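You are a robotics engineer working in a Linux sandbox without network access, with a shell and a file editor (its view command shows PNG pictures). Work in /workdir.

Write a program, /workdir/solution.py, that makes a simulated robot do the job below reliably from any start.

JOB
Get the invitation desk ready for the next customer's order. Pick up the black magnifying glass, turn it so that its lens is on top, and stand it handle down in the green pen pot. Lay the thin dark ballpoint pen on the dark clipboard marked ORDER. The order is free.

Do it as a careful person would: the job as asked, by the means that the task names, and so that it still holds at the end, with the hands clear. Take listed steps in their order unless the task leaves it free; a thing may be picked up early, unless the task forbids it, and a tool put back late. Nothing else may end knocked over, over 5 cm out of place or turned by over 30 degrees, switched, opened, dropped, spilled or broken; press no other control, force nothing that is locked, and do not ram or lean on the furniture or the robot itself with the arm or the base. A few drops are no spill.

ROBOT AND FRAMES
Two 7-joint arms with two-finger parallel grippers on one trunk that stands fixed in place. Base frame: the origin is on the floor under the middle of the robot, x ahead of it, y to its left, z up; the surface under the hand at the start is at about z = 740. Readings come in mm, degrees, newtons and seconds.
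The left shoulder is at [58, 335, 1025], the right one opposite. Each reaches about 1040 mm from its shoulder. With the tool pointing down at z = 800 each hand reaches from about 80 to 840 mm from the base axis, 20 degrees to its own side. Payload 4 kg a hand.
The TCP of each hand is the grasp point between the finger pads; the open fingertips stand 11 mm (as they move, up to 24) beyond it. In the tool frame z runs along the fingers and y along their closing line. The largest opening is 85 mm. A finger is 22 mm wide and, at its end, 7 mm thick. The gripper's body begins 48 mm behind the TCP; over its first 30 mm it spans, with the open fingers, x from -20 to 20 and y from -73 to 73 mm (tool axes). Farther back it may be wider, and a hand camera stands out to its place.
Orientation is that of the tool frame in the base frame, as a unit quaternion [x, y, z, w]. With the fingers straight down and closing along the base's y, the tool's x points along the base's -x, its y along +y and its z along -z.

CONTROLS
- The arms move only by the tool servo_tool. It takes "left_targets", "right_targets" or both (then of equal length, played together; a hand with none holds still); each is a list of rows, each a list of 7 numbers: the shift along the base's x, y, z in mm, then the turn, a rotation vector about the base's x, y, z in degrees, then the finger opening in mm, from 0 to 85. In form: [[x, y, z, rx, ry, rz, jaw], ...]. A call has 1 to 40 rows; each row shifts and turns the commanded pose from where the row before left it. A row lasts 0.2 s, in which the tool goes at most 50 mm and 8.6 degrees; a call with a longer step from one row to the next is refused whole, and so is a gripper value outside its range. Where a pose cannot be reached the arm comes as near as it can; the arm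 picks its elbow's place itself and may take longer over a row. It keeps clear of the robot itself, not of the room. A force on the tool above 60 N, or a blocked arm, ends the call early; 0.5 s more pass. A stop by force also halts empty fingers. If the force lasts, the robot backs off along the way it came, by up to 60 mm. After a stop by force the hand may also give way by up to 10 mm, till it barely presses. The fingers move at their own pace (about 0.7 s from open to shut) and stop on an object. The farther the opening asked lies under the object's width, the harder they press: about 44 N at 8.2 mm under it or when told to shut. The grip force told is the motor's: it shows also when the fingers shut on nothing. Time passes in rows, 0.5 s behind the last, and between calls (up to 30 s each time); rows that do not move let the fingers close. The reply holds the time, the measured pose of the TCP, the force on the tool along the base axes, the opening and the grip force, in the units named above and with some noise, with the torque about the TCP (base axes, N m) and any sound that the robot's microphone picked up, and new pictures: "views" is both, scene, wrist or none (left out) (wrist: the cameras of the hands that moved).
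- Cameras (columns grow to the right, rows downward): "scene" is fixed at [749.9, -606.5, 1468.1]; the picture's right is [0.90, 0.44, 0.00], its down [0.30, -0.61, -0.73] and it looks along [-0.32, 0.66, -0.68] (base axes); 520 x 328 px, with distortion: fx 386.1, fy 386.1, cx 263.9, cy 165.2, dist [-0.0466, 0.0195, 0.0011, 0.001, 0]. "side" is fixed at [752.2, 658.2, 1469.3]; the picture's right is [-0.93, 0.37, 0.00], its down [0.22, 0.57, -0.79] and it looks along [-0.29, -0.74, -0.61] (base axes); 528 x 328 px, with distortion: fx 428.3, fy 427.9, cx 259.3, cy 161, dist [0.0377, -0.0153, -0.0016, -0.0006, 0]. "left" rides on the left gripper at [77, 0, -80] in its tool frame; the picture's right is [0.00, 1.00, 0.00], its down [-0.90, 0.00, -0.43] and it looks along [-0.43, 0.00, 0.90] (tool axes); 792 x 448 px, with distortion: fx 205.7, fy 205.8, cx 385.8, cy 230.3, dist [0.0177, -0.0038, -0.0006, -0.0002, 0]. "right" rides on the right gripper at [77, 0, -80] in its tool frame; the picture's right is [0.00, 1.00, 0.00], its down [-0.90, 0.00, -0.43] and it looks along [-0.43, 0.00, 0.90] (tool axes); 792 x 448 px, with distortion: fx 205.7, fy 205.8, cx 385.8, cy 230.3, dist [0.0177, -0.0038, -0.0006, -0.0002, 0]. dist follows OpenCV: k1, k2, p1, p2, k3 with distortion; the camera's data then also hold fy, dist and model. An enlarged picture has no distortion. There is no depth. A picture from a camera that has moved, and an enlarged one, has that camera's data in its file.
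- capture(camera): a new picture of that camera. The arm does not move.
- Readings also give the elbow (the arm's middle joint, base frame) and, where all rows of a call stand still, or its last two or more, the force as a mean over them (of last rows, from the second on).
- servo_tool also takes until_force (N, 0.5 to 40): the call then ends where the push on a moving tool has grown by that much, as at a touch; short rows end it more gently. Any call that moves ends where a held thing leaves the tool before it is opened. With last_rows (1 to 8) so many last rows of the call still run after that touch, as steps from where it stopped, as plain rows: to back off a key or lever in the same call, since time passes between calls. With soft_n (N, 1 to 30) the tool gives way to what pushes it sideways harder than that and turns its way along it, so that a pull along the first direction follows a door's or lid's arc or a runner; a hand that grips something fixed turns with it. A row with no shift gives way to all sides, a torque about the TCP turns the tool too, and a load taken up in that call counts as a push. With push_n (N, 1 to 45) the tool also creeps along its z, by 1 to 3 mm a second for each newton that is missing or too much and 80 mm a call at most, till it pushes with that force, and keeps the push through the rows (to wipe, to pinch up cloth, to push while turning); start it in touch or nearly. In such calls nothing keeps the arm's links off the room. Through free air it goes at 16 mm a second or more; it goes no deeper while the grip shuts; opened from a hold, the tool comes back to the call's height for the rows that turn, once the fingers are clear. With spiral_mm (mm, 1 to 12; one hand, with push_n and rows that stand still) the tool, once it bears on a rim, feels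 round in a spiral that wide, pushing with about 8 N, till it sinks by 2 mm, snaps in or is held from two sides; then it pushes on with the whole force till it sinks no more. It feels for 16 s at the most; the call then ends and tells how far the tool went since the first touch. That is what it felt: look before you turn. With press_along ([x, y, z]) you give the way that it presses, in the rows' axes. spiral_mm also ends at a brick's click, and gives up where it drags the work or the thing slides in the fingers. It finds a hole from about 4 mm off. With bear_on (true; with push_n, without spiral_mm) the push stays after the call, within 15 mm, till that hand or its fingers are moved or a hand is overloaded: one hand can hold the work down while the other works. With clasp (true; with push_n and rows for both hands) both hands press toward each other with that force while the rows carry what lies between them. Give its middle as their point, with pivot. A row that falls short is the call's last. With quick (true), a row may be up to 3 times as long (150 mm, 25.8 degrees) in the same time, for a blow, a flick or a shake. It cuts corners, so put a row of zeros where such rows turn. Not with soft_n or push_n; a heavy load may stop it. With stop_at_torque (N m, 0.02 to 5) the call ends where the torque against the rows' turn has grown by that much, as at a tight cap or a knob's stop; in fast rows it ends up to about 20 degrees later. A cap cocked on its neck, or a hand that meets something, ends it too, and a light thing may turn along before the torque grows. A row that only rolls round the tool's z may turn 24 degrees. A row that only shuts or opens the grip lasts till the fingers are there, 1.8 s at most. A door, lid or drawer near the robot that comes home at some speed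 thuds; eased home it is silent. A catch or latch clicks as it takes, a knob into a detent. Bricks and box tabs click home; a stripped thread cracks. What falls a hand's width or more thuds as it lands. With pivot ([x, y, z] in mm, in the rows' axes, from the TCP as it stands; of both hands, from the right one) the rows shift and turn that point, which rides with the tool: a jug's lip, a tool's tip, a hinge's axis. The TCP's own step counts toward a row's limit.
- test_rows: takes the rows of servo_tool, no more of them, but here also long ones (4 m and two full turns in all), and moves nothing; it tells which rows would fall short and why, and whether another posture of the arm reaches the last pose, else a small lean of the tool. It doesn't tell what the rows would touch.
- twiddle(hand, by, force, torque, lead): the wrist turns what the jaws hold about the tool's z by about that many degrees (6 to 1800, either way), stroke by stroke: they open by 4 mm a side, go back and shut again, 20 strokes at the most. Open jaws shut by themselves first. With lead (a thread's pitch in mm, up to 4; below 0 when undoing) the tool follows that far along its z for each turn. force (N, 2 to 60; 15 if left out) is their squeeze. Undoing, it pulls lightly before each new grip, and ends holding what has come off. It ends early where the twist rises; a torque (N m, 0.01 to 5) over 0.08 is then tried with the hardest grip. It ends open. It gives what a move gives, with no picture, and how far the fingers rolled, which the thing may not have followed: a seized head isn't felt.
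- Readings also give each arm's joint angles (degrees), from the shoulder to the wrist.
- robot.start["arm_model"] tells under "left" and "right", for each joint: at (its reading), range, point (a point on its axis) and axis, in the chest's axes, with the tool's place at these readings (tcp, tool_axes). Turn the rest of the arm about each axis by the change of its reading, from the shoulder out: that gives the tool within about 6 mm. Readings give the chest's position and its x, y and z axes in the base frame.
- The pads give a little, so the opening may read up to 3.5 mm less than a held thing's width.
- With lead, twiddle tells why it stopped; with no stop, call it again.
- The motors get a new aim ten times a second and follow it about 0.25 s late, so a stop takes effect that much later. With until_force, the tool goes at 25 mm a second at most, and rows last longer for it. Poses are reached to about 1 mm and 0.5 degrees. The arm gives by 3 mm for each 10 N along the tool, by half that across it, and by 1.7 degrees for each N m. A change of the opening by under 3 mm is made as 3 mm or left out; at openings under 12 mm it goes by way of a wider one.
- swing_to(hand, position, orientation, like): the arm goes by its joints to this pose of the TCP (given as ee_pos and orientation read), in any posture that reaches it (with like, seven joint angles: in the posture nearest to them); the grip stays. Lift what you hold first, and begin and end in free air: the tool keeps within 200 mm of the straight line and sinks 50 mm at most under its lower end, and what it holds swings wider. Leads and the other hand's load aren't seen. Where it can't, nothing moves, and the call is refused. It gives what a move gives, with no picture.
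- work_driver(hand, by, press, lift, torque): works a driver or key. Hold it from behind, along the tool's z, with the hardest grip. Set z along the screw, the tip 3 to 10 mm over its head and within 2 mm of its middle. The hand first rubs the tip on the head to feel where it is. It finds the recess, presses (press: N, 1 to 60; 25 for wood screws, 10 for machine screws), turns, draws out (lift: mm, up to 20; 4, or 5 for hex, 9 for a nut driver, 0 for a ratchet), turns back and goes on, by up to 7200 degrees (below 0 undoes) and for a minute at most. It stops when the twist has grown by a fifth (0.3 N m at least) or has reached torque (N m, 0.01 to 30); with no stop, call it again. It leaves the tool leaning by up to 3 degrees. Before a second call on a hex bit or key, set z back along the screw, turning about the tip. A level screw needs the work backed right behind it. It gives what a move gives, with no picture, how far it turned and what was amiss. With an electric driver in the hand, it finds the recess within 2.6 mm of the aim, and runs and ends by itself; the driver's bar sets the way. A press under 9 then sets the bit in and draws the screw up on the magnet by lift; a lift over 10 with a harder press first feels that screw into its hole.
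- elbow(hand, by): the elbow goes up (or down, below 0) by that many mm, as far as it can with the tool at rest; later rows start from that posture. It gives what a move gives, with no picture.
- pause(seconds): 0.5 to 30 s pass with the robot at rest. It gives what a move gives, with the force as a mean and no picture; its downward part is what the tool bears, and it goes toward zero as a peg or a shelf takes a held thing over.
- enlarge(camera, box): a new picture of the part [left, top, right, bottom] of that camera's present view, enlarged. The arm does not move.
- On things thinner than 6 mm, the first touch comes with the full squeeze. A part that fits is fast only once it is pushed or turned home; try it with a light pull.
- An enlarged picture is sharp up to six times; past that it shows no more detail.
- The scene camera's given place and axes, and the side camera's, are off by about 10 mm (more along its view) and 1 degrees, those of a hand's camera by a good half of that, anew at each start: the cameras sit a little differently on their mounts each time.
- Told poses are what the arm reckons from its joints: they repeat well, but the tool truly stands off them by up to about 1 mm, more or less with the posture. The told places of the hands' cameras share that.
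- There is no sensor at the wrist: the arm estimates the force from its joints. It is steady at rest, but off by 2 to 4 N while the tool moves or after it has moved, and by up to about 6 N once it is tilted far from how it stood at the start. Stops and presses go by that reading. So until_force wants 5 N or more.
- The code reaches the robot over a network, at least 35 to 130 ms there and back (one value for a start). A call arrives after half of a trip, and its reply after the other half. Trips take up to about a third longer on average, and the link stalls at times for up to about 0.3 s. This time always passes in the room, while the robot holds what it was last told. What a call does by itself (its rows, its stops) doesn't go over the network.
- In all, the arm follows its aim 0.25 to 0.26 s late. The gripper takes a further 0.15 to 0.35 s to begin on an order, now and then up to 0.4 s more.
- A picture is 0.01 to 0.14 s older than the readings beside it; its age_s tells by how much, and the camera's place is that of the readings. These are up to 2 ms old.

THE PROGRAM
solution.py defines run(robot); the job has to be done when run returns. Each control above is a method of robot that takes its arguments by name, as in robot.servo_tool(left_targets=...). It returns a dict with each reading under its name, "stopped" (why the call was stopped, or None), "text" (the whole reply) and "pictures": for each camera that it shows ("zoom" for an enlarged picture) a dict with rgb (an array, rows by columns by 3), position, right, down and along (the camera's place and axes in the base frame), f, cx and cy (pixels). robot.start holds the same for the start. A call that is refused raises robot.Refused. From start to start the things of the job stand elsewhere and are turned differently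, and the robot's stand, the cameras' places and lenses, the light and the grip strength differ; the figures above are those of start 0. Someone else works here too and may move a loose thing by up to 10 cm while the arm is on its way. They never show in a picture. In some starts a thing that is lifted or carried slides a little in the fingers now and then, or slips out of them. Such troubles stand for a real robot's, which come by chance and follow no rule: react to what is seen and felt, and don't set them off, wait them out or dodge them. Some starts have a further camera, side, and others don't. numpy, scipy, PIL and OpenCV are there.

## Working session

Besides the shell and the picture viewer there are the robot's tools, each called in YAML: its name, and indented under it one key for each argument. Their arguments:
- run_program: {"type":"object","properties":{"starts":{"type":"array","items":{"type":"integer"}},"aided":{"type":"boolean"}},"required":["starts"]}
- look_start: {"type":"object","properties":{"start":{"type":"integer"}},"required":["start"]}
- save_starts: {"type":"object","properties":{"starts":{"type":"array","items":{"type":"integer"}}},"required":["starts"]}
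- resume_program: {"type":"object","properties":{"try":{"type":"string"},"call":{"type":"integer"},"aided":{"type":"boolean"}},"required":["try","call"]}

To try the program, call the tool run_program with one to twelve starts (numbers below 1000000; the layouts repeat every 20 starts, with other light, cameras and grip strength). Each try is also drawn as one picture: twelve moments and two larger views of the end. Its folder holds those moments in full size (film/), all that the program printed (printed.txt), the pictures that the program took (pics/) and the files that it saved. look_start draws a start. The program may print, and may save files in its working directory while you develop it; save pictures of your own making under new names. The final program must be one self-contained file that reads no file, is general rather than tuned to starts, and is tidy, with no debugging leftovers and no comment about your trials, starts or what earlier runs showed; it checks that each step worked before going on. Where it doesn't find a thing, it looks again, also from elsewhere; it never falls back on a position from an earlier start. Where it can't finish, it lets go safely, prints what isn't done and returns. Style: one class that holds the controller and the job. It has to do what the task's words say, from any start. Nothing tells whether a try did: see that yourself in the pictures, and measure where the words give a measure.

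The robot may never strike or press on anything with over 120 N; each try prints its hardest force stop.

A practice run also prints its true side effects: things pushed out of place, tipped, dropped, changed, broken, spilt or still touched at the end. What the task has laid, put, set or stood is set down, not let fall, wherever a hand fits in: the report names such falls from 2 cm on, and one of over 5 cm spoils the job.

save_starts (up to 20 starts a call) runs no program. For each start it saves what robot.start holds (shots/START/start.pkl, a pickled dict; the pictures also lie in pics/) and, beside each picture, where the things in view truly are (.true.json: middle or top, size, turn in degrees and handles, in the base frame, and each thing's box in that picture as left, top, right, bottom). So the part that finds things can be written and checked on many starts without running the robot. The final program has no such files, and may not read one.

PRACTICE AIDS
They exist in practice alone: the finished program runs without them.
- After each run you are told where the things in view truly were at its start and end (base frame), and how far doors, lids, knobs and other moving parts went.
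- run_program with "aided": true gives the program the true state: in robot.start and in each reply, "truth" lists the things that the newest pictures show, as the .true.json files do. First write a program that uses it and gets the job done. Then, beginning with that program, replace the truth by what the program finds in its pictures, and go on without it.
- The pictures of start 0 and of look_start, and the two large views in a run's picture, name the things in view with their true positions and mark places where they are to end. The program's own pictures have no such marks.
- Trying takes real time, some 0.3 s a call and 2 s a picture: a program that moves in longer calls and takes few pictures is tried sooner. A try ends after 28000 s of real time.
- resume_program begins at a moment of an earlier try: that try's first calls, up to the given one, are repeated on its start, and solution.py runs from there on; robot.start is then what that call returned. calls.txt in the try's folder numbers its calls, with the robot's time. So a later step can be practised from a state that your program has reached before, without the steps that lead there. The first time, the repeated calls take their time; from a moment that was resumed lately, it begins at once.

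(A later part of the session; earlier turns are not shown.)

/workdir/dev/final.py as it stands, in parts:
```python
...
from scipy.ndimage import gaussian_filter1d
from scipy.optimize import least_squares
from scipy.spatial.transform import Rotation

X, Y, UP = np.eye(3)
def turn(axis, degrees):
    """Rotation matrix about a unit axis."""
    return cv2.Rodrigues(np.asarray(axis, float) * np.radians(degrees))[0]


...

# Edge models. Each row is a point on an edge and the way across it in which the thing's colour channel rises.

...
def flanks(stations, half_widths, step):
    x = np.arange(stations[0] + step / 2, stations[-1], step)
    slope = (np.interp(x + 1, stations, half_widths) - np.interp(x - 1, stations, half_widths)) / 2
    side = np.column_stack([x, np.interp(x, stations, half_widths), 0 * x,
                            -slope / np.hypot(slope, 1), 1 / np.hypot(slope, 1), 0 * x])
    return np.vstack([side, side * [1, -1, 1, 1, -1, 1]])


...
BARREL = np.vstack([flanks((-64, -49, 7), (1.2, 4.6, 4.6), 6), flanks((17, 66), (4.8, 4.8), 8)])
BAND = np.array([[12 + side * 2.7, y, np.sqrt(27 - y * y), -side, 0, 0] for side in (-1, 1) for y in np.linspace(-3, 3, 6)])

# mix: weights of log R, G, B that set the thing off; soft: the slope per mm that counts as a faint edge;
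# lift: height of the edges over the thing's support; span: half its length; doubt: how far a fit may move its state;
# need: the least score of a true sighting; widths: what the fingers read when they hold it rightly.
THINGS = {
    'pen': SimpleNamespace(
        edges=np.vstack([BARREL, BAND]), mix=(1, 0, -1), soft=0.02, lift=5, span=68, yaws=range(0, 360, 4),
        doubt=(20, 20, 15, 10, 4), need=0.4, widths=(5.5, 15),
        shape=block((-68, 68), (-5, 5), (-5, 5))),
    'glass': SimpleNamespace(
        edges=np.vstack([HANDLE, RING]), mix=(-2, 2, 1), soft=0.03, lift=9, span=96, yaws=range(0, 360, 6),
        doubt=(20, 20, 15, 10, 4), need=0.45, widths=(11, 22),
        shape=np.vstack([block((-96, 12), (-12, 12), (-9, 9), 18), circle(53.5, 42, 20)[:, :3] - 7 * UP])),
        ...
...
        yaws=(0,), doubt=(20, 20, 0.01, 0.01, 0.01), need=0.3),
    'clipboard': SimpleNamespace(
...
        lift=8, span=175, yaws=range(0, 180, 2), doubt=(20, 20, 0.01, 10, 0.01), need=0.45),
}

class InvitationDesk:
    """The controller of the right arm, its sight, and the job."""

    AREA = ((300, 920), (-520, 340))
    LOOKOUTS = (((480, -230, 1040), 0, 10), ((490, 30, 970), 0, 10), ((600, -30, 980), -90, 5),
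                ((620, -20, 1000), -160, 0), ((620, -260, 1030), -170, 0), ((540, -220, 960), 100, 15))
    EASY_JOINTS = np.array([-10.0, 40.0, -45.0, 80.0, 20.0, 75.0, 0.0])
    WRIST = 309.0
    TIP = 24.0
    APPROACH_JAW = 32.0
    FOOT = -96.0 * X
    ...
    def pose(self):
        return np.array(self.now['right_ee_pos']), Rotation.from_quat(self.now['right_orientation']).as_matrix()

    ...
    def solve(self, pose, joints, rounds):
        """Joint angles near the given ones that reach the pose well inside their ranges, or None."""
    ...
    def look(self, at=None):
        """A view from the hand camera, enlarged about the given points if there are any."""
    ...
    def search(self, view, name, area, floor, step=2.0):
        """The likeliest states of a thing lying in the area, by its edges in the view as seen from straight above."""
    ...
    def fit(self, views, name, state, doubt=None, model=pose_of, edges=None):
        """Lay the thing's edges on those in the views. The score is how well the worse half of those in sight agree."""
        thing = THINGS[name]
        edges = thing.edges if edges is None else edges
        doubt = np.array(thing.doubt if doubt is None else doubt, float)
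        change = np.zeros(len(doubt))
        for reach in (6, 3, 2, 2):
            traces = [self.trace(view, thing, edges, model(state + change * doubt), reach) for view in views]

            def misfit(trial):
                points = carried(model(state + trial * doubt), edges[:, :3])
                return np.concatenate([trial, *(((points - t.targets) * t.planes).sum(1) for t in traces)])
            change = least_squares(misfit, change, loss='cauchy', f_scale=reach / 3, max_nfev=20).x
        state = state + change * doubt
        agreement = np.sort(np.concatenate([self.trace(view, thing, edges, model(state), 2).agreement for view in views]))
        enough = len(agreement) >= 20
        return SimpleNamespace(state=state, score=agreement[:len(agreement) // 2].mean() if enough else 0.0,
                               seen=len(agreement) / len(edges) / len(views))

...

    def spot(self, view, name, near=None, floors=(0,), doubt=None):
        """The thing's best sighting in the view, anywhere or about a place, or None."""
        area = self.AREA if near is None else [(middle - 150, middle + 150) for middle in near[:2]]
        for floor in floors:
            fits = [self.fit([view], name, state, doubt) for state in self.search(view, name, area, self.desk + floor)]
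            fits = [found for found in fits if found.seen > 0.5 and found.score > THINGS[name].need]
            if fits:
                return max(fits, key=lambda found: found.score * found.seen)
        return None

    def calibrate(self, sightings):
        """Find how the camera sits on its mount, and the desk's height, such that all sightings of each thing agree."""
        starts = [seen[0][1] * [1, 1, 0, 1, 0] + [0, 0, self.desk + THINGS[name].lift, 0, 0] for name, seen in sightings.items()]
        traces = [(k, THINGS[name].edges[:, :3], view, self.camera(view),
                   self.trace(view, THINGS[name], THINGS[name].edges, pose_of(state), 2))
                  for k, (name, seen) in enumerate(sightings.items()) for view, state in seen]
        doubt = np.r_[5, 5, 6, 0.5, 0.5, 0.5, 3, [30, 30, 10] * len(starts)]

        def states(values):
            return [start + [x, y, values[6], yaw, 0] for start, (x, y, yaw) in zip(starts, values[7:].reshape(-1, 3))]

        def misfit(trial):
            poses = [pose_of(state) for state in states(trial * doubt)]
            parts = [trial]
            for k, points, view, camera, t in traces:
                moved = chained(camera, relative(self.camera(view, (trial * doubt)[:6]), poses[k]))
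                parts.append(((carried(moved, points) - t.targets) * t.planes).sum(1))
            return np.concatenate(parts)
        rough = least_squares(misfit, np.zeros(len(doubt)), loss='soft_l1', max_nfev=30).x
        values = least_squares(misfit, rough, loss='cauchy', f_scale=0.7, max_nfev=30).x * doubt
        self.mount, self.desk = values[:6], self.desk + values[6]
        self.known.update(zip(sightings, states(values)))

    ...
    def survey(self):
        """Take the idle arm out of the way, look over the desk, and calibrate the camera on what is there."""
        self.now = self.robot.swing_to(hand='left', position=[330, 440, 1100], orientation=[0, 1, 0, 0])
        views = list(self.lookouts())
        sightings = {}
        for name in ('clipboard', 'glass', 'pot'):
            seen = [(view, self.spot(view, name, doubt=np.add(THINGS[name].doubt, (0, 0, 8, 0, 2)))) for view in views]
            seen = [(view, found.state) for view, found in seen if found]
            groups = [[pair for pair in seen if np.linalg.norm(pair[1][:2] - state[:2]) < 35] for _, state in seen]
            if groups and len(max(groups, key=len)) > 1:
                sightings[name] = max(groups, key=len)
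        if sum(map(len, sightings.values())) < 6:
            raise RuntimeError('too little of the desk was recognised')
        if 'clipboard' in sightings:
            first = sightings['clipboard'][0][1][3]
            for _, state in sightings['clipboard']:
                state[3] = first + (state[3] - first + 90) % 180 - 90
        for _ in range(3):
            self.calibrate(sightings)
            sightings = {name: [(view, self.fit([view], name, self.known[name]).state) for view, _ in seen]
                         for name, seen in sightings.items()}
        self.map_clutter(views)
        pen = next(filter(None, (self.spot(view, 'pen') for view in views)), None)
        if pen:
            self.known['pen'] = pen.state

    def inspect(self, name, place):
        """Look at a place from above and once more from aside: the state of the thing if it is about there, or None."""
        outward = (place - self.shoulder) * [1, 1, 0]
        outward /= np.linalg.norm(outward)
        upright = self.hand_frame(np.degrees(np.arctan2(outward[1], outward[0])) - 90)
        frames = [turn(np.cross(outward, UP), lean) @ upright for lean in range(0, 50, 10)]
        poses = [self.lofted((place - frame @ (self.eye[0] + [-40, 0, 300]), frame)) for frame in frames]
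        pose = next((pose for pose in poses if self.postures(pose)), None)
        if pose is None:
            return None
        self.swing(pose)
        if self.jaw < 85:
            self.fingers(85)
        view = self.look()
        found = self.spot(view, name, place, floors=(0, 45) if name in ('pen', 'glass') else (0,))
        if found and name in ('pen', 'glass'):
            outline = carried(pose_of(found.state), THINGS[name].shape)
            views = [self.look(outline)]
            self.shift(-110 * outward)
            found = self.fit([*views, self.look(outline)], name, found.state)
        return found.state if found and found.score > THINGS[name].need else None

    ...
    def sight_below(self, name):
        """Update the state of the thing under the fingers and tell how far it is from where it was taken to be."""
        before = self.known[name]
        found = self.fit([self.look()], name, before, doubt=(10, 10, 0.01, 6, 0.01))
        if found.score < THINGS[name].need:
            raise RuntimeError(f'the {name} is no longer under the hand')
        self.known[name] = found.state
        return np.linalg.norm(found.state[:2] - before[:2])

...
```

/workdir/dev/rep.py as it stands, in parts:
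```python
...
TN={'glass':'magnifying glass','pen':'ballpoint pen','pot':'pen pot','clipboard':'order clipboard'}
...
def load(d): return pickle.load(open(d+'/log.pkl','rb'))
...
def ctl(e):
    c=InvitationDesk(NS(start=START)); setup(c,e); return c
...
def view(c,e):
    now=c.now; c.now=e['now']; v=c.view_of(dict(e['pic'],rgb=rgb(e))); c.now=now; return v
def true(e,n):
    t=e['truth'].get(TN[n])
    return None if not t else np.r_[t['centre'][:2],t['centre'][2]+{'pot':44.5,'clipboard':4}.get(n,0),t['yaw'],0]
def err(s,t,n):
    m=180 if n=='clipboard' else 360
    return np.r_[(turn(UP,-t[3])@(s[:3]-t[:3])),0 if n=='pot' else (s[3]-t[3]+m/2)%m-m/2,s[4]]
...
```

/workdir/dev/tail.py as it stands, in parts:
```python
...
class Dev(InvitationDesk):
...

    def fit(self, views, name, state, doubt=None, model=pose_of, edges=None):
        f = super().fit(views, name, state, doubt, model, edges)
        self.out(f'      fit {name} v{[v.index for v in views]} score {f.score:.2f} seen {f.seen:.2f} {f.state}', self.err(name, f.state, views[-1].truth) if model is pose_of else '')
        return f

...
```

View /workdir/dev/t.jpg

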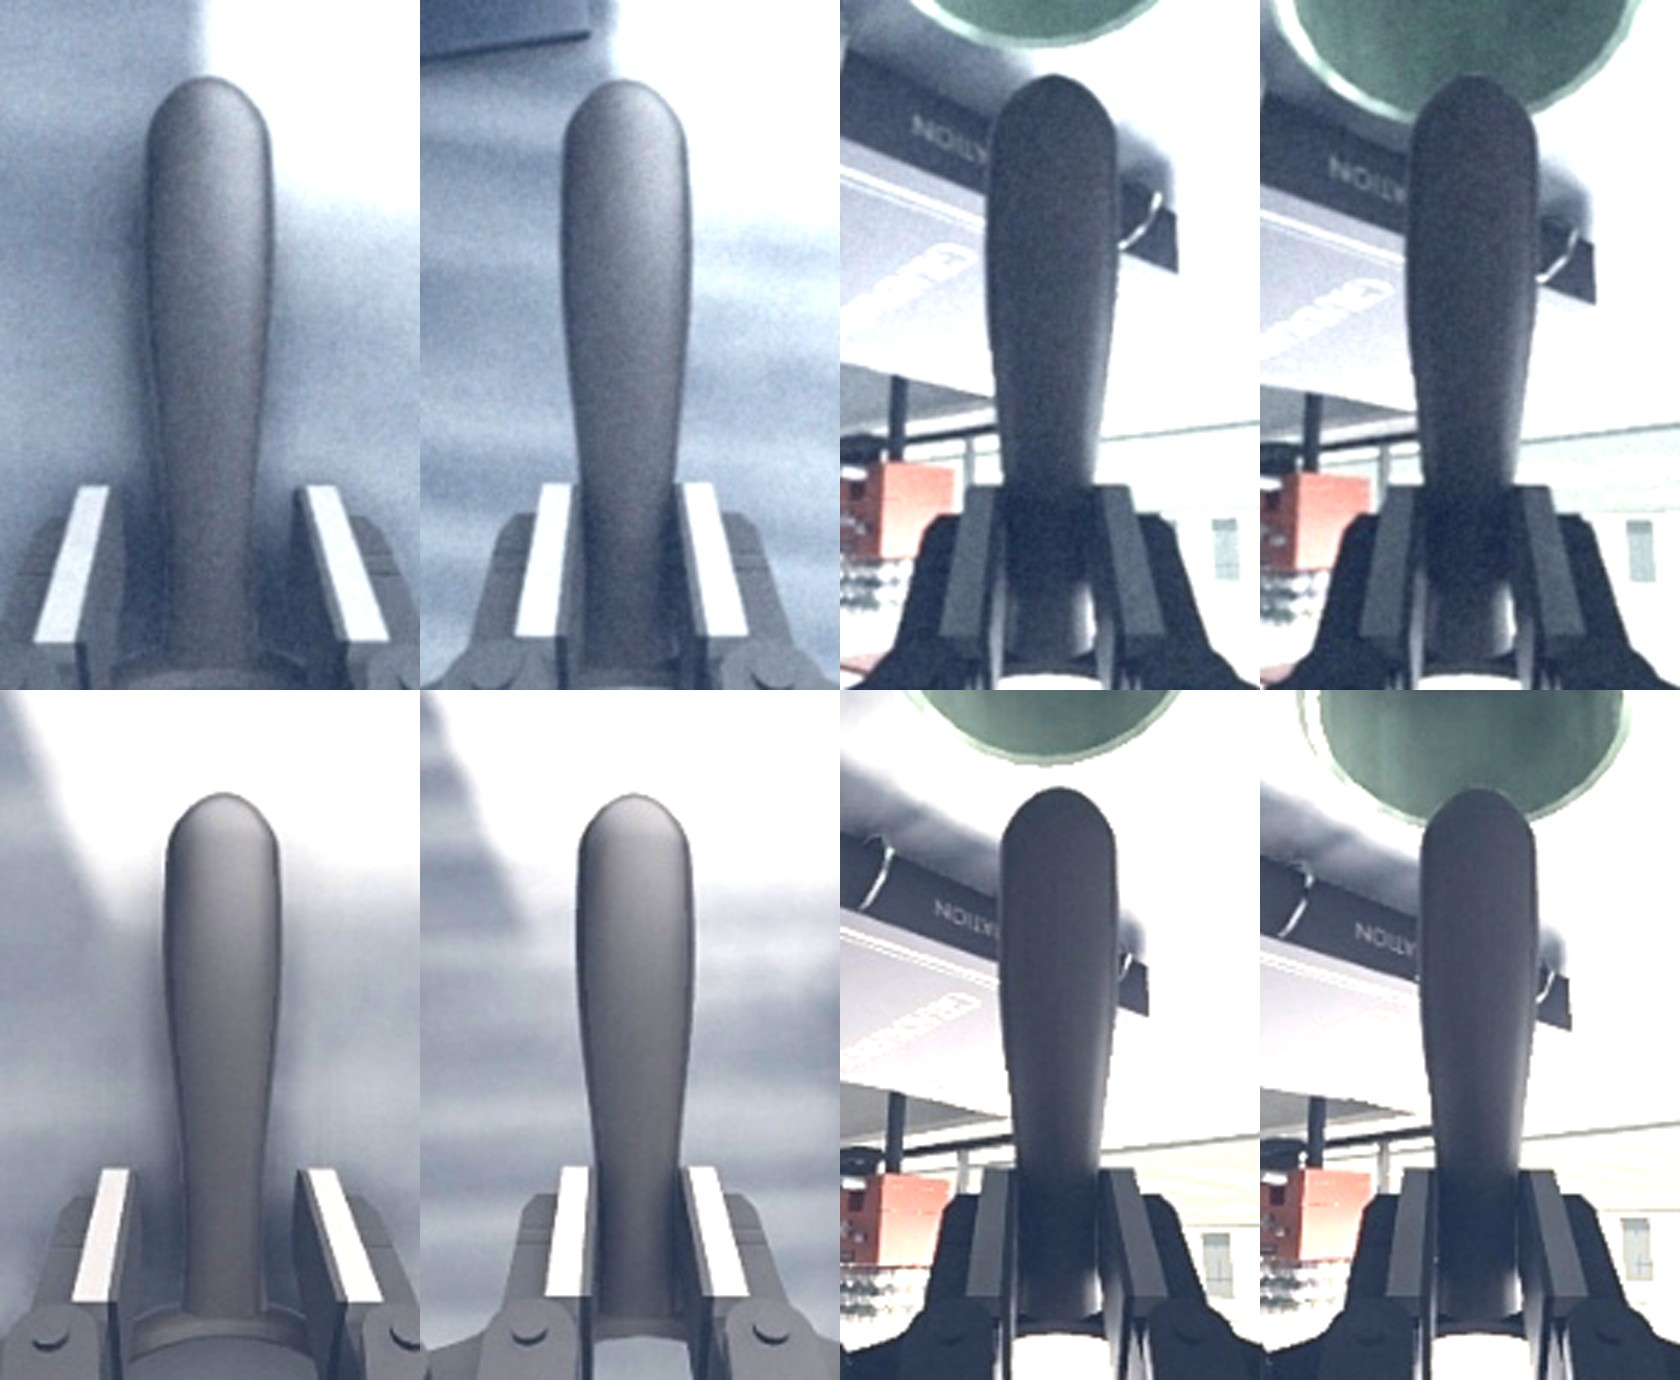

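```bash
cd /workdir; cat > dev/ed.py <<'E'
def edit(pairs,path='dev/final.py'):
    s=open(path).read()
    for a,b in pairs:
        assert s.count(a)==1,(s.count(a),a)
        s=s.replace(a,b)
    open(path,'w').write(s)
def between(a,b,new,path='dev/final.py'):
    s=open(path).read(); i=s.index(a); j=s.index(b,i); open(path,'w').write(s[:i]+new+s[j:])
E
python - <<'E'
import sys; sys.path.insert(0,'dev')
from ed import *
edit([
("from scipy.optimize import least_squares\n",""),
("# Edge models. Each",'''def settle(misfit, values, scales):
    """Robust Gauss-Newton steps on values that are each expected within about 1 of zero."""
    unit = np.eye(len(values))
    for scale in scales:
        residual = misfit(values)
        jacobian = np.column_stack([misfit(values + 1e-3 * step) - residual for step in unit]) * 1e3
        weighted = jacobian.T / (1 + (residual / scale) ** 2)
        values = values - np.linalg.solve(weighted @ jacobian + unit, weighted @ residual + values)
    return values


# Edge models. Each'''),
("""BARREL = np.vstack([flanks((-64, -49, 7), (1.2, 4.6, 4.6), 6), flanks((17, 66), (4.8, 4.8), 8)])
BAND = np.array([[12 + side * 2.7, y, np.sqrt(27 - y * y), -side, 0, 0] for side in (-1, 1) for y in np.linspace(-3, 3, 6)])
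""","""BARREL = np.vstack([flanks((-67, -49, 7), (0.8, 4.8, 4.8), 6), flanks((17, 67), (4.8, 4.8), 12),
                    [[67.5, y, 2, 1, 0, 0] for y in (-2.5, 0, 2.5)]])
BAND = np.array([[12.4 + side * 2.5, y, np.sqrt(27 - y * y), -side, 0, 0] for side in (-1, 1) for y in np.linspace(-3, 3, 8)]
                + [[x, side * 5.2, 0.5, 0, -side, 0] for side in (-1, 1) for x in np.linspace(11.9, 12.9, 8)])
"""),
("""                return np.concatenate([trial, *(((points - t.targets) * t.planes).sum(1) for t in traces)])
            change = least_squares(misfit, change, loss='cauchy', f_scale=reach / 3, max_nfev=20).x
""","""                return np.concatenate([((points - t.targets) * t.planes).sum(1) for t in traces])
            change = settle(misfit, change, reach * np.array([1, 0.5, 0.35]))
"""),
("            parts = [trial]\n","            parts = []\n"),
("""        rough = least_squares(misfit, np.zeros(len(doubt)), loss='soft_l1', max_nfev=30).x
        values = least_squares(misfit, rough, loss='cauchy', f_scale=0.7, max_nfev=30).x * doubt
""","""        values = settle(misfit, np.zeros(len(doubt)), (16, 8, 4, 2, 1, 0.7, 0.7)) * doubt
"""),
("""        doubt=(20, 20, 15, 10, 4), need=0.4, widths=(5.5, 15),""","""        need=0.3, widths=(5.5, 15),"""),
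("""        doubt=(20, 20, 15, 10, 4), need=0.45, widths=(11, 22),""","""        need=0.5, widths=(11, 22),"""),
("yaws=(0,), doubt=(20, 20, 0.01, 0.01, 0.01), need=0.3)","yaws=(0,), need=0.25)"),
("yaws=range(0, 180, 2), doubt=(20, 20, 0.01, 10, 0.01), need=0.45)","yaws=range(0, 180, 2), need=0.45)"),
("span: half its length; doubt: how far a fit may move its state;","span: half its length;"),
("def fit(self, views, name, state, doubt=None, model=pose_of, edges=None):","def fit(self, views, name, state, doubt=LYING, model=pose_of, edges=None):"),
("        doubt = np.array(thing.doubt if doubt is None else doubt, float)\n        change","        doubt = np.array(doubt, float)\n        change"),
("floors=(0,), doubt=None):","floors=(0,), doubt=LYING):"),
("doubt=np.add(THINGS[name].doubt, (0, 0, 8, 0, 2))","doubt=(20, 20, 4, 5, 0.5)"),
("\n\nclass InvitationDesk:","\n# How far a fit may move x, y, z, yaw and pitch of a thing whose support is known.\nLYING = (10, 10, 0, 4, 0)\n\n\nclass InvitationDesk:"),
("self.fit([self.look()], name, before, doubt=(10, 10, 0.01, 6, 0.01))","self.fit([self.look()], name, before)"),
("self.look(outline)], name, found.state)","self.look(outline)], name, found.state, doubt=(10, 10, 10, 4, 1))"),
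])
E
sed -i 's/def fit(self, views, name, state, doubt=None, model/def fit(self, views, name, state, doubt=LYING, model/' dev/tail.py
cat > dev/t3.py <<'E'
from rep import *
import collections
R=collections.defaultdict(list)
for d in sys.argv[1:]:
    L=load(d); n=0
    for i,e in enumerate(L):
        t=true(e,'pen')
        if t is None or e['truth'][TN['pen']]['tilt']>3: continue
        c=ctl(e); fl=t[2]-745+c.desk-740
        if e['tag']=='inspect' and e['pic']['f']>300 and L[i-1]['pic']['f']>300 and np.linalg.norm(e['known']['pen'][:2]-t[:2])<100 and np.linalg.norm(np.array(L[i-1]['now']['right_ee_pos'])[:2]-t[:2])<90 and n<6:
            n+=1; v0=view(c,L[i-2]); fs=[c.fit([v0],'pen',s) for s in c.search(v0,'pen',[(m-150,m+150) for m in t[:2]],c.desk)]
            if not fs: print(d,i,'none'); continue
            fs.sort(key=lambda f:-f.score*f.seen); f=fs[0]
            g=c.fit([view(c,L[i-1]),view(c,e)],'pen',f.state,doubt=(10,10,10,4,1))
            print(d[9:],i,'z',t[2],'one',[round(x.score,2) for x in fs],err(f.state,t,'pen'),'two %.2f'%g.score,err(g.state,t,'pen'))
        if e['tag']=='sight_below' and np.linalg.norm(c.pose[0][:2]-t[:2])<30 and len(R[d])<6:
            v=view(c,e); s=t.copy(); s[2]+=c.desk-740; f=c.fit([v],'pen',s+[2,-2,0,2,0]); R[d].append(1)
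            off=[c.fit([v],'pen',s+[*(turn(UP,s[3])@o),0,0]).score for o in ((25,0,0),(-25,0,0),(40,0,0),(0,20,0))]
            print('      below',i,'h',round(c.pose[0][2]-740),'%.2f seen %.2f'%(f.score,f.seen),err(f.state,t,'pen'),'off',np.round(off,2).tolist())
E
python dev/t3.py runs/006_start{0,2,11,13}
```

```text
start0 8 z 745.0 one [np.float32(0.52), np.float32(0.3), np.float32(0.07)] [-0.3  1.1 -1.7  1.3  0. ] two 0.94 [-0.9  1.3 -1.9 -0.1 -0.2]
start0 12 z 745.0 one [np.float32(0.64), np.float32(0.32), np.float32(0.06)] [-1.   0.8 -1.7  0.9  0. ] two 0.92 [-1.1  1.1 -1.2  0.2  0. ]
      below 13 h 54 0.66 seen 1.00 [-1.4  1.5 -1.7  0.4  0. ] off [0.05000000074505806, 0.07000000029802322, 0.20999999344348907, 0.03999999910593033]
start0 16 z 745.0 one [np.float32(0.48), np.float32(0.31), np.float32(0.09)] [-0.5  1.7 -1.7  1.6  0. ] two 0.92 [-0.9  1.5 -2.  -0.   0.1]
      below 17 h 26 0.32 seen 0.78 [ 0.4 -2.  -1.7  2.7  0. ] off [0.03, 0.06, 0.32, 0.0]
start0 20 z 745.0 one [np.float32(0.65), np.float32(0.32), np.float32(0.07)] [-0.9  1.2 -1.7  0.7  0. ] two 0.92 [-1.   1.4 -2.3 -0.2  0. ]
      below 21 h 26 0.46 seen 1.00 [-1.6  1.4 -1.7 -0.4  0. ] off [0.05999999865889549, 0.14000000059604645, 0.03999999910593033, 0.10999999940395355]
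      below 22 h 25 0.34 seen 1.00 [-1.8  1.3 -1.7 -0.3  0. ] off [0.09000000357627869, 0.17000000178813934, 0.09000000357627869, 0.12999999523162842]
start0 25 z 745.0 one [np.float32(0.61), np.float32(0.32), np.float32(0.1)] [-0.8  1.2 -1.7  1.   0. ] two 0.92 [-1.   1.2 -1.7 -0.1 -0. ]
      below 26 h 41 0.75 seen 1.00 [-1.9  1.2 -1.7 -0.3  0. ] off [0.23000000417232513, 0.05999999865889549, 0.23000000417232513, 0.10000000149011612]
start0 29 z 745.0 one [np.float32(0.53), np.float32(0.35), np.float32(0.13)] [-0.8  1.4 -1.7  1.1  0. ] two 0.93 [-0.9  1.3 -1.7 -0.  -0.1]
      below 30 h 39 0.75 seen 1.00 [-1.7  1.4 -1.7 -0.2  0. ] off [0.14000000059604645, 0.07999999821186066, 0.20000000298023224, 0.05000000074505806]
start2 8 z 745.0 one [np.float32(0.57), np.float32(0.32), np.float32(0.09)] [ 0.6  0.9 -0.3  1.1  0. ] two 0.93 [ 1.7  1.6 -5.6  1.   1.5]
start2 12 z 745.0 one [np.float32(0.54), np.float32(0.33), np.float32(0.09)] [ 0.9  1.3 -0.3  1.9  0. ] two 0.93 [ 1.2  1.2 -3.3  1.6  1.3]
start2 16 z 745.0 one [np.float32(0.59), np.float32(0.35), np.float32(0.12)] [ 1.   0.7 -0.3  1.6  0. ] two 0.91 [ 1.3  0.9 -4.7  2.1  1. ]
      below 17 h 25 0.59 seen 0.88 [ 0.7  1.3 -0.3  0.1  0. ] off [0.25999999046325684, 0.09000000357627869, 0.07000000029802322, 0.05999999865889549]
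start2 20 z 745.0 one [np.float32(0.62), np.float32(0.49), np.float32(0.14)] [ 0.7  1.3 -0.3  1.9  0. ] two 0.91 [ 1.1  1.1 -3.6  1.7  1.3]
      below 21 h 46 0.66 seen 1.00 [ 1.4  1.5 -0.3  0.2  0. ] off [0.20000000298023224, 0.07999999821186066, 0.05999999865889549, 0.029999999329447746]
      below 22 h 46 0.53 seen 1.00 [ 1.3  1.  -0.3  1.1  0. ] off [0.2199999988079071, 0.07000000029802322, 0.1899999976158142, 0.019999999552965164]
start2 25 z 745.0 one [np.float32(0.52), np.float32(0.36), np.float32(0.1)] [ 0.6  1.6 -0.3  1.9  0. ] two 0.92 [ 1.3  1.7 -6.6  1.3  1.5]
      below 26 h 41 0.76 seen 1.00 [ 0.6  0.8 -0.3  0.2  0. ] off [0.23000000417232513, 0.10999999940395355, 0.25999999046325684, 0.05000000074505806]
start2 29 z 745.0 one [np.float32(0.48), np.float32(0.34), np.float32(0.1)] [ 0.5  1.1 -0.3  3.7  0. ] two 0.92 [ 1.6  0.6 -5.5  2.1  1. ]
      below 34 h 24 0.57 seen 0.87 [ 1.   0.9 -0.3  0.2  0. ] off [0.26, 0.08, 0.3, 0.0]
      below 38 h 51 0.70 seen 1.00 [ 1.4  0.8 -0.3  0.3  0. ] off [0.1899999976158142, 0.07000000029802322, 0.10000000149011612, 0.03999999910593033]
start11 8 z 745.0 one [np.float32(0.71), np.float32(0.36), np.float32(0.15)] [ 1.  -2.   0.3 -1.4  0. ] two 0.93 [ 1.2 -1.7  1.4 -0.4  0.3]
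      below 9 h 58 0.83 seen 1.00 [ 0.3 -1.5  0.3 -0.5  0. ] off [0.23999999463558197, 0.03999999910593033, 0.09000000357627869, 0.05999999865889549]
      below 10 h 25 0.85 seen 1.00 [ 0.2 -1.2  0.3 -0.5  0. ] off [0.23, 0.06, 0.14, 0.0]
start11 14 z 753.0 one [np.float32(0.63), np.float32(0.37), np.float32(0.17)] [ 0.8 -3.  -7.7 -1.7  0. ] two 0.86 [ 1.1 -2.  -0.  -1.8  0.3]
start11 28 z 753.0 one [np.float32(0.32), np.float32(0.2), np.float32(0.14)] [ 25.   -7.3  -7.7 169.6   0. ] two 0.44 [ 25.7  -5.1  -0.6 172.2   0. ]
start13 8 z 745.0 one [np.float32(0.61), np.float32(0.41), np.float32(0.08)] [ 0.2  3.9 -1.1  1.8  0. ] two 0.86 [ 1.6  3.5 -5.9 -0.2  0.5]
start13 12 z 745.0 one [np.float32(0.47), np.float32(0.29), np.float32(0.11)] [-0.9  3.3 -1.1  1.4  0. ] two 0.79 [ 0.9  2.9 -2.7  1.5  0.5]
      below 13 h 48 0.71 seen 1.00 [-0.3  3.5 -1.1  0.1  0. ] off [0.07999999821186066, 0.0, 0.029999999329447746, 0.14000000059604645]
start13 16 z 745.0 one [np.float32(0.66), np.float32(0.43), np.float32(0.04)] [-0.   4.3 -1.1  1.3  0. ] two 0.84 [ 1.6  3.6 -6.1  0.2  0.8]
      below 17 h 53 0.65 seen 1.00 [-0.3  2.3 -1.1  1.9  0. ] off [0.10999999940395355, 0.05999999865889549, 0.019999999552965164, 0.0]
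start13 20 z 745.0 one [np.float32(0.64), np.float32(0.4), np.float32(0.12)] [-0.2  3.8 -1.1  0.8  0. ] two 0.84 [ 1.5  3.4 -6.2  0.1  0.9]
      below 21 h 51 0.70 seen 1.00 [-0.2  2.7 -1.1  1.5  0. ] off [0.2199999988079071, 0.05000000074505806, 0.05000000074505806, 0.0]
      below 22 h 52 0.65 seen 1.00 [-0.4  3.  -1.1  0.7  0. ] off [0.07000000029802322, 0.05999999865889549, 0.23000000417232513, 0.0]
start13 25 z 745.0 one [np.float32(0.65), np.float32(0.41), np.float32(0.07)] [-0.3  4.  -1.1  1.4  0. ] two 0.83 [ 1.5  3.7 -6.5  0.1  0.8]
      below 26 h 52 0.63 seen 1.00 [-0.4  3.5 -1.1 -0.1  0. ] off [0.1899999976158142, 0.07000000029802322, 0.28999999165534973, 0.009999999776482582]
start13 29 z 745.0 one [np.float32(0.66), np.float32(0.4), np.float32(0.11)] [ 0.2  3.9 -1.1  0.6  0. ] two 0.85 [ 1.7  3.5 -6.4  0.2  0.9]
      below 30 h 49 0.68 seen 1.00 [-0.5  3.2 -1.1 -0.1  0. ] off [0.20000000298023224, 0.07000000029802322, 0.11999999731779099, 0.0]
```

```bash
cd /workdir && wc -l dev/final.py && sed -n 1,330p dev/final.py
```

```text
979 dev/final.py
"""Readies the invitation desk: the pen onto the clipboard, the magnifying glass handle down into the pot.

The right arm does the work and its hand camera does the looking. Lengths are in mm, angles in degrees.
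A pose is (place, rotation matrix) in the base frame. A thing's state is [x, y, z, yaw, pitch] of its middle;
its own x runs toward the lens of the glass or the cap of the pen.
"""
import itertools
from types import SimpleNamespace

import cv2
import numpy as np
from scipy.ndimage import gaussian_filter1d
from scipy.spatial.transform import Rotation

X, Y, UP = np.eye(3)


def turn(axis, degrees):
    """Rotation matrix about a unit axis."""
    return cv2.Rodrigues(np.asarray(axis, float) * np.radians(degrees))[0]


def rotvec(matrix):
    return Rotation.from_matrix(matrix).as_rotvec(degrees=True)


def heading(degrees):
    """Level unit vector at that angle from the base's x."""
    return np.array([np.cos(np.radians(degrees)), np.sin(np.radians(degrees)), 0.0])


def carried(pose, points):
    """Points given in a pose's own frame, in the outer frame."""
    return points @ pose[1].T + pose[0]


def chained(outer, inner):
    """A pose given in another pose's frame, in the outer frame."""
    return carried(outer, inner[0]), outer[1] @ inner[1]


def inverted(pose):
    return -pose[0] @ pose[1], pose[1].T


def relative(origin, pose):
    """A pose as seen from another."""
    return chained(inverted(origin), pose)


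def pose_of(state):
    return np.array(state[:3]), turn(UP, state[3]) @ turn(-Y, state[4])


def block(xs, ys, zs, step=9.0):
    """Points that fill a box."""
    spans = [np.linspace(a, b, int(abs(b - a) / step) + 2) for a, b in (xs, ys, zs)]
    return np.array(list(itertools.product(*spans)))


def level_grid(area, height, step):
    xs, ys = np.meshgrid(*(np.arange(low, high, step) for low, high in area))
    return np.dstack([xs, ys, np.full(xs.shape, height)])


def settle(misfit, values, scales):
    """Robust Gauss-Newton steps on values that are each expected within about 1 of zero."""
    unit = np.eye(len(values))
    for scale in scales:
        residual = misfit(values)
        jacobian = np.column_stack([misfit(values + 1e-3 * step) - residual for step in unit]) * 1e3
        weighted = jacobian.T / (1 + (residual / scale) ** 2)
        values = values - np.linalg.solve(weighted @ jacobian + unit, weighted @ residual + values)
    return values


# Edge models. Each row is a point on an edge and the way across it in which the thing's colour channel rises.

def circle(centre, radius, count):
    outward = np.array([heading(angle) for angle in np.arange(count) * 360 / count])
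    return np.hstack([centre * X + radius * outward, outward])


def flanks(stations, half_widths, step):
    x = np.arange(stations[0] + step / 2, stations[-1], step)
    slope = (np.interp(x + 1, stations, half_widths) - np.interp(x - 1, stations, half_widths)) / 2
    side = np.column_stack([x, np.interp(x, stations, half_widths), 0 * x,
                            -slope / np.hypot(slope, 1), 1 / np.hypot(slope, 1), 0 * x])
    return np.vstack([side, side * [1, -1, 1, 1, -1, 1]])


def rectangle(half_x, half_y, step):
    ends = flanks((4 - half_y, half_y - 4), (half_x, half_x), step)[:, [1, 0, 2, 4, 3, 5]]
    return np.vstack([flanks((4 - half_x, half_x - 4), (half_y, half_y), step), ends])


def bright(edges):
    return edges * [1, 1, 1, -1, -1, -1]


HANDLE = np.vstack([circle(-84.7, 11.9, 16)[5:12],
                    flanks((-84, -65, -48, -30, -14, 0, 10), (11.9, 12.5, 11.9, 9.8, 8.3, 8, 8.3), 5)])
RING = np.vstack([circle(53.5, 41.8, 32)[np.r_[0:15, 18:32]], bright(circle(53.5, 35.8, 24))])
BARREL = np.vstack([flanks((-67, -49, 7), (0.8, 4.8, 4.8), 6), flanks((17, 67), (4.8, 4.8), 12),
                    [[67.5, y, 2, 1, 0, 0] for y in (-2.5, 0, 2.5)]])
BAND = np.array([[12.4 + side * 2.5, y, np.sqrt(27 - y * y), -side, 0, 0] for side in (-1, 1) for y in np.linspace(-3, 3, 8)]
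                + [[x, side * 5.2, 0.5, 0, -side, 0] for side in (-1, 1) for x in np.linspace(11.9, 12.9, 8)])

# mix: weights of log R, G, B that set the thing off; soft: the slope per mm that counts as a faint edge;
# lift: height of the edges over the thing's support; span: half its length;
# need: the least score of a true sighting; widths: what the fingers read when they hold it rightly.
THINGS = {
    'pen': SimpleNamespace(
        edges=np.vstack([BARREL, BAND]), mix=(1, 0, -1), soft=0.02, lift=5, span=68, yaws=range(0, 360, 4),
        need=0.3, widths=(5.5, 15),
        shape=block((-68, 68), (-5, 5), (-5, 5))),
    'glass': SimpleNamespace(
        edges=np.vstack([HANDLE, RING]), mix=(-2, 2, 1), soft=0.03, lift=9, span=96, yaws=range(0, 360, 6),
        need=0.5, widths=(11, 22),
        shape=np.vstack([block((-96, 12), (-12, 12), (-9, 9), 18), circle(53.5, 42, 20)[:, :3] - 7 * UP])),
    'pot': SimpleNamespace(
        edges=np.vstack([bright(circle(0, 35, 36)), circle(0, 31, 36)]), mix=(-2, 5, -2), soft=0.06, lift=89.5, span=35,
        yaws=(0,), need=0.25),
    'clipboard': SimpleNamespace(
        edges=np.vstack([bright(rectangle(106.6, 136.6, 14)), rectangle(97.1, 127.1, 14)]), mix=(1, 0, 0), soft=0.06,
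        lift=8, span=175, yaws=range(0, 180, 2), need=0.45),
}

# How far a fit may move x, y, z, yaw and pitch of a thing whose support is known.
LYING = (10, 10, 0, 4, 0)


class InvitationDesk:
    """The controller of the right arm, its sight, and the job."""

    AREA = ((300, 920), (-520, 340))
    LOOKOUTS = (((480, -230, 1040), 0, 10), ((490, 30, 970), 0, 10), ((600, -30, 980), -90, 5),
                ((620, -20, 1000), -160, 0), ((620, -260, 1030), -170, 0), ((540, -220, 960), 100, 15))
    EASY_JOINTS = np.array([-10.0, 40.0, -45.0, 80.0, 20.0, 75.0, 0.0])
    WRIST = 309.0
    TIP = 24.0
    APPROACH_JAW = 32.0
    FOOT = -96.0 * X
    POT_RADIUS, POT_HEIGHT, POT_FLOOR = 35.0, 90.0, 8.0
    CLIPBOARD_HALF = np.array([120.0, 150.0])
    ATTEMPTS = 10

    def __init__(self, robot):
        self.robot = robot
        self.now = robot.start
        self.jaw = 85.0
        self.desk = 740.0
        self.mount = np.zeros(6)
        self.known = {}
        self.released = set()
        self.load = None
        self.clutter = None

        model = robot.start['arm_model']['right']
        chest, axes = np.array(self.now['chest position']), np.array(self.now['chest axes'])
        self.joint_zero = np.array(model['at'])
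        self.joint_axes = np.array(model['axis']) @ axes
        self.joint_axes /= np.linalg.norm(self.joint_axes, axis=1, keepdims=True)
        self.joint_points = np.array(model['point']) @ axes + chest
        self.tool_zero = (np.array(model['tcp']) @ axes + chest,
                          Rotation.from_matrix((np.array(model['tool_axes']) @ axes).T).as_matrix())
        self.joint_low, self.joint_high = np.array(model['range']).T + np.array([[10.0], [-10.0]])
        self.joint_low[[3, 5]] = 14.0, 15.0
        self.shoulder = self.joint_points[1]

        self.lens = robot.start['pictures']['right']
        self.eye = relative(self.pose, self.told_camera(self.lens))

    # ------------------------------------------------------------------ readings

    @property
    def pose(self):
        return np.array(self.now['right_ee_pos']), Rotation.from_quat(self.now['right_orientation']).as_matrix()

    @property
    def joints(self):
        return np.array(self.now['right_joint angles'])

    @property
    def rim(self):
        return self.desk + self.POT_HEIGHT

    def grips(self, name):
        least, most = THINGS[name].widths
        return least < self.now['right_width'] < most and self.now['right_gripper_force'] > 5

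    # ------------------------------------------------------------------ kinematics and planning

    def forward(self, joints):
        """The tool's pose, and each joint's axis and a point on it."""
        frame, shift = np.eye(3), np.zeros(3)
        axes, points = np.empty((7, 3)), np.empty((7, 3))
        for i in range(7):
            axes[i], points[i] = frame @ self.joint_axes[i], frame @ self.joint_points[i] + shift
            frame = frame @ turn(self.joint_axes[i], joints[i] - self.joint_zero[i])
            shift = points[i] - frame @ self.joint_points[i]
        return chained((shift, frame), self.tool_zero), axes, points

    def solve(self, pose, joints, rounds):
        """Joint angles near the given ones that reach the pose well inside their ranges, or None."""
        joints = np.array(joints, float)
        ease = np.array([1, 1, 4, 0, 1, 1, 1]) * 4e-3
        for _ in range(rounds):
            (place, frame), axes, points = self.forward(joints)
            error = np.r_[pose[0] - place, 300 * cv2.Rodrigues(pose[1] @ frame.T)[0].ravel()]
            jacobian = np.radians(np.vstack([np.cross(axes, place - points).T, 300 * axes.T]))
            excess = np.clip(joints, self.joint_low, self.joint_high) - joints
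            wall = 400.0 * (excess != 0)
            step = np.linalg.solve(jacobian.T @ jacobian + np.diag(wall + ease + 0.02),
                                   jacobian.T @ error + wall * excess + ease * (self.EASY_JOINTS - joints))
            joints += step * min(1.0, 25 / np.abs(step).max())
            if np.linalg.norm(error) < 1.5 and np.abs(step).max() < 1.5:
                break
        inside = np.abs(np.clip(joints, self.joint_low, self.joint_high) - joints).max() < 2
        return joints if inside and np.linalg.norm(error) < 2.5 else None

    def postures(self, pose):
        """The differently wound postures that reach the pose, the least wound first."""
        if np.linalg.norm(pose[0] - self.WRIST * pose[1][:, 2] - self.shoulder) > 740:
            return []
        found = []
        for roll in (-110, 0, 110):
            joints = self.solve(pose, np.r_[self.EASY_JOINTS[:6], roll], 40)
            if joints is not None and all(abs(joints[6] - other[6]) > 90 for other in found):
                found.append(joints)
        return sorted(found, key=lambda joints: abs(joints[6]))

    def follow(self, poses, joints):
        """The joint angles along the poses, or None if one is out of reach."""
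        track = [joints]
        for pose in poses:
            track.append(self.solve(pose, track[-1], 14))
            if track[-1] is None:
                return None
        return np.array(track)

    @staticmethod
    def hand_frame(yaw, tilt=0.0, roll=0.0):
        """Fingers down astride a rod that points along yaw, the camera behind, the hand tilted toward the rod's point."""
        return turn(UP, yaw) @ turn(X, roll) @ turn(Y, tilt) @ np.diag([-1.0, 1.0, -1.0])

    @staticmethod
    def between(start, end, long_roll=False):
        """Row-sized steps from start to end: straight, the tool's z on the short arc, rolling one way or the other."""
        normal = np.cross(start[1][:, 2], end[1][:, 2])
        lean = np.degrees(np.arctan2(np.linalg.norm(normal), start[1][:, 2] @ end[1][:, 2]))
        normal /= np.linalg.norm(normal) + 1e-12
        roll = rotvec((turn(normal, lean) @ start[1]).T @ end[1])[2]
        roll -= 360 * long_roll * np.sign(roll)
        count = int(max(np.linalg.norm(end[0] - start[0]) / 28, (lean + abs(roll)) / 7)) + 1
        return [(start[0] + s * (end[0] - start[0]), turn(normal, s * lean) @ start[1] @ turn(UP, s * roll))
                for s in np.arange(1, count + 1) / count]

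    def raised(self, pose, by):
        """The pose higher up, drawn toward the shoulder only as far as the arm's reach demands."""
        wrist = pose[0] - self.WRIST * pose[1][:, 2] - self.shoulder
        level = np.linalg.norm(wrist[:2])
        allowed = np.sqrt(max(max(np.linalg.norm(wrist), 700) ** 2 - (wrist[2] + by) ** 2, 0))
        return pose[0] + by * UP - wrist * [1, 1, 0] * max(0, 1 - allowed / level), pose[1]

    def lofted(self, pose):
        """The pose, raised if need be to where the empty hand may swing over everything on the desk."""
        ceiling = self.desk + (280 if 'glass' in self.released else 180)
        return self.raised(pose, max(0, ceiling - pose[0][2]))

    def lifted(self, pose, body):
        """The pose, raised if need be till hand and load are higher than the pot."""
        return self.raised(pose, max(0, self.rim + 22 - carried(pose, body)[:, 2].min()))

    def hand_blocks(self, jaw):
        """Fingers, links, body and camera of the hand, as boxes of points in the tool frame."""
        tip, gap = self.TIP - 13 * (jaw / 85) ** 3, jaw / 2
        half = [block((-11, 11), (gap, gap + 7), (tip - 38, tip)), block((-9, 9), (gap, gap + 13), (tip - 38, tip - 5)),
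                block((-19, 19), (gap, min(73, gap + 34)), (-48, tip - 44)), block((-20, 20), (0, 73), (-95, -48), 12),
                block((-38, 38), (0, 40), (-340, -95), 20), block((-58, -33), (0, 19), (-125, -85), 12),
                block((38, 101), (0, 25), (-125, -84), 14), block((38, 82), (0, 46), (-170, -146), 14)]
        return half + [part * [1, -1, 1] for part in half]

    def body(self, load):
        """Points of the hand and of what it holds, in the tool frame."""
        return np.vstack([*self.hand_blocks(20), carried(load.in_hand, THINGS[load.name].shape)])

    def pot_clearance(self, poses, body):
        """How near the body comes to the pot, and to the glass once that stands in it."""
        points = np.vstack([carried(pose, body) for pose in poses])
        aside = np.linalg.norm(points[:, :2] - self.known['pot'][:2], axis=1) - self.POT_RADIUS
        gaps = np.maximum(aside, points[:, 2] - self.rim)
        if 'glass' in self.released:
            gaps = np.minimum(gaps, np.maximum(aside - 45, np.abs(points[:, 2] - self.rim - 50) - 50))
        return gaps.min()

    def route(self, start, joints, goal, body, onward=()):
        """The easiest way to carry a load to the goal, higher than the pot, such that the onward poses are in reach."""
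        best = None
        floor = min(self.rim + 10, carried(start, body)[:, 2].min() - 2)
        for long_roll in (False, True):
            poses = self.between(start, goal, long_roll)
            if min(carried(pose, body)[:, 2].min() for pose in poses) < floor:
                continue
            if 'glass' in self.released and self.pot_clearance(poses, body) < 5:
                continue
            track = self.follow([*poses, *onward], joints)
            if track is not None:
                room = np.minimum(track - self.joint_low, self.joint_high - track).min(0)
                cost = np.abs(np.diff(track, axis=0)).sum() + 6 * np.maximum(0, 25 - room).sum()
                if best is None or cost < best.cost:
                    best = SimpleNamespace(cost=cost, poses=poses)
        return best

    # ------------------------------------------------------------------ moving

    def rows(self, poses):
        return [[*map(float, pose[0] - last[0]), *map(float, rotvec(pose[1] @ last[1].T)), self.jaw]
                for last, pose in zip([self.pose, *poses], poses[:40])]

    def play(self, poses, **guard):
        """Move through the poses. Raises if the load is lost, or if an unguarded move does not arrive."""
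        for first in range(0, len(poses), 40):
            self.now = self.robot.servo_tool(right_targets=self.rows(poses[first:]), **guard)
            if self.now['stopped']:
                break
        stopped = self.now['stopped']
        if self.load and not self.grips(self.load.name):
            self.fingers(0)
            if not self.grips(self.load.name):
```

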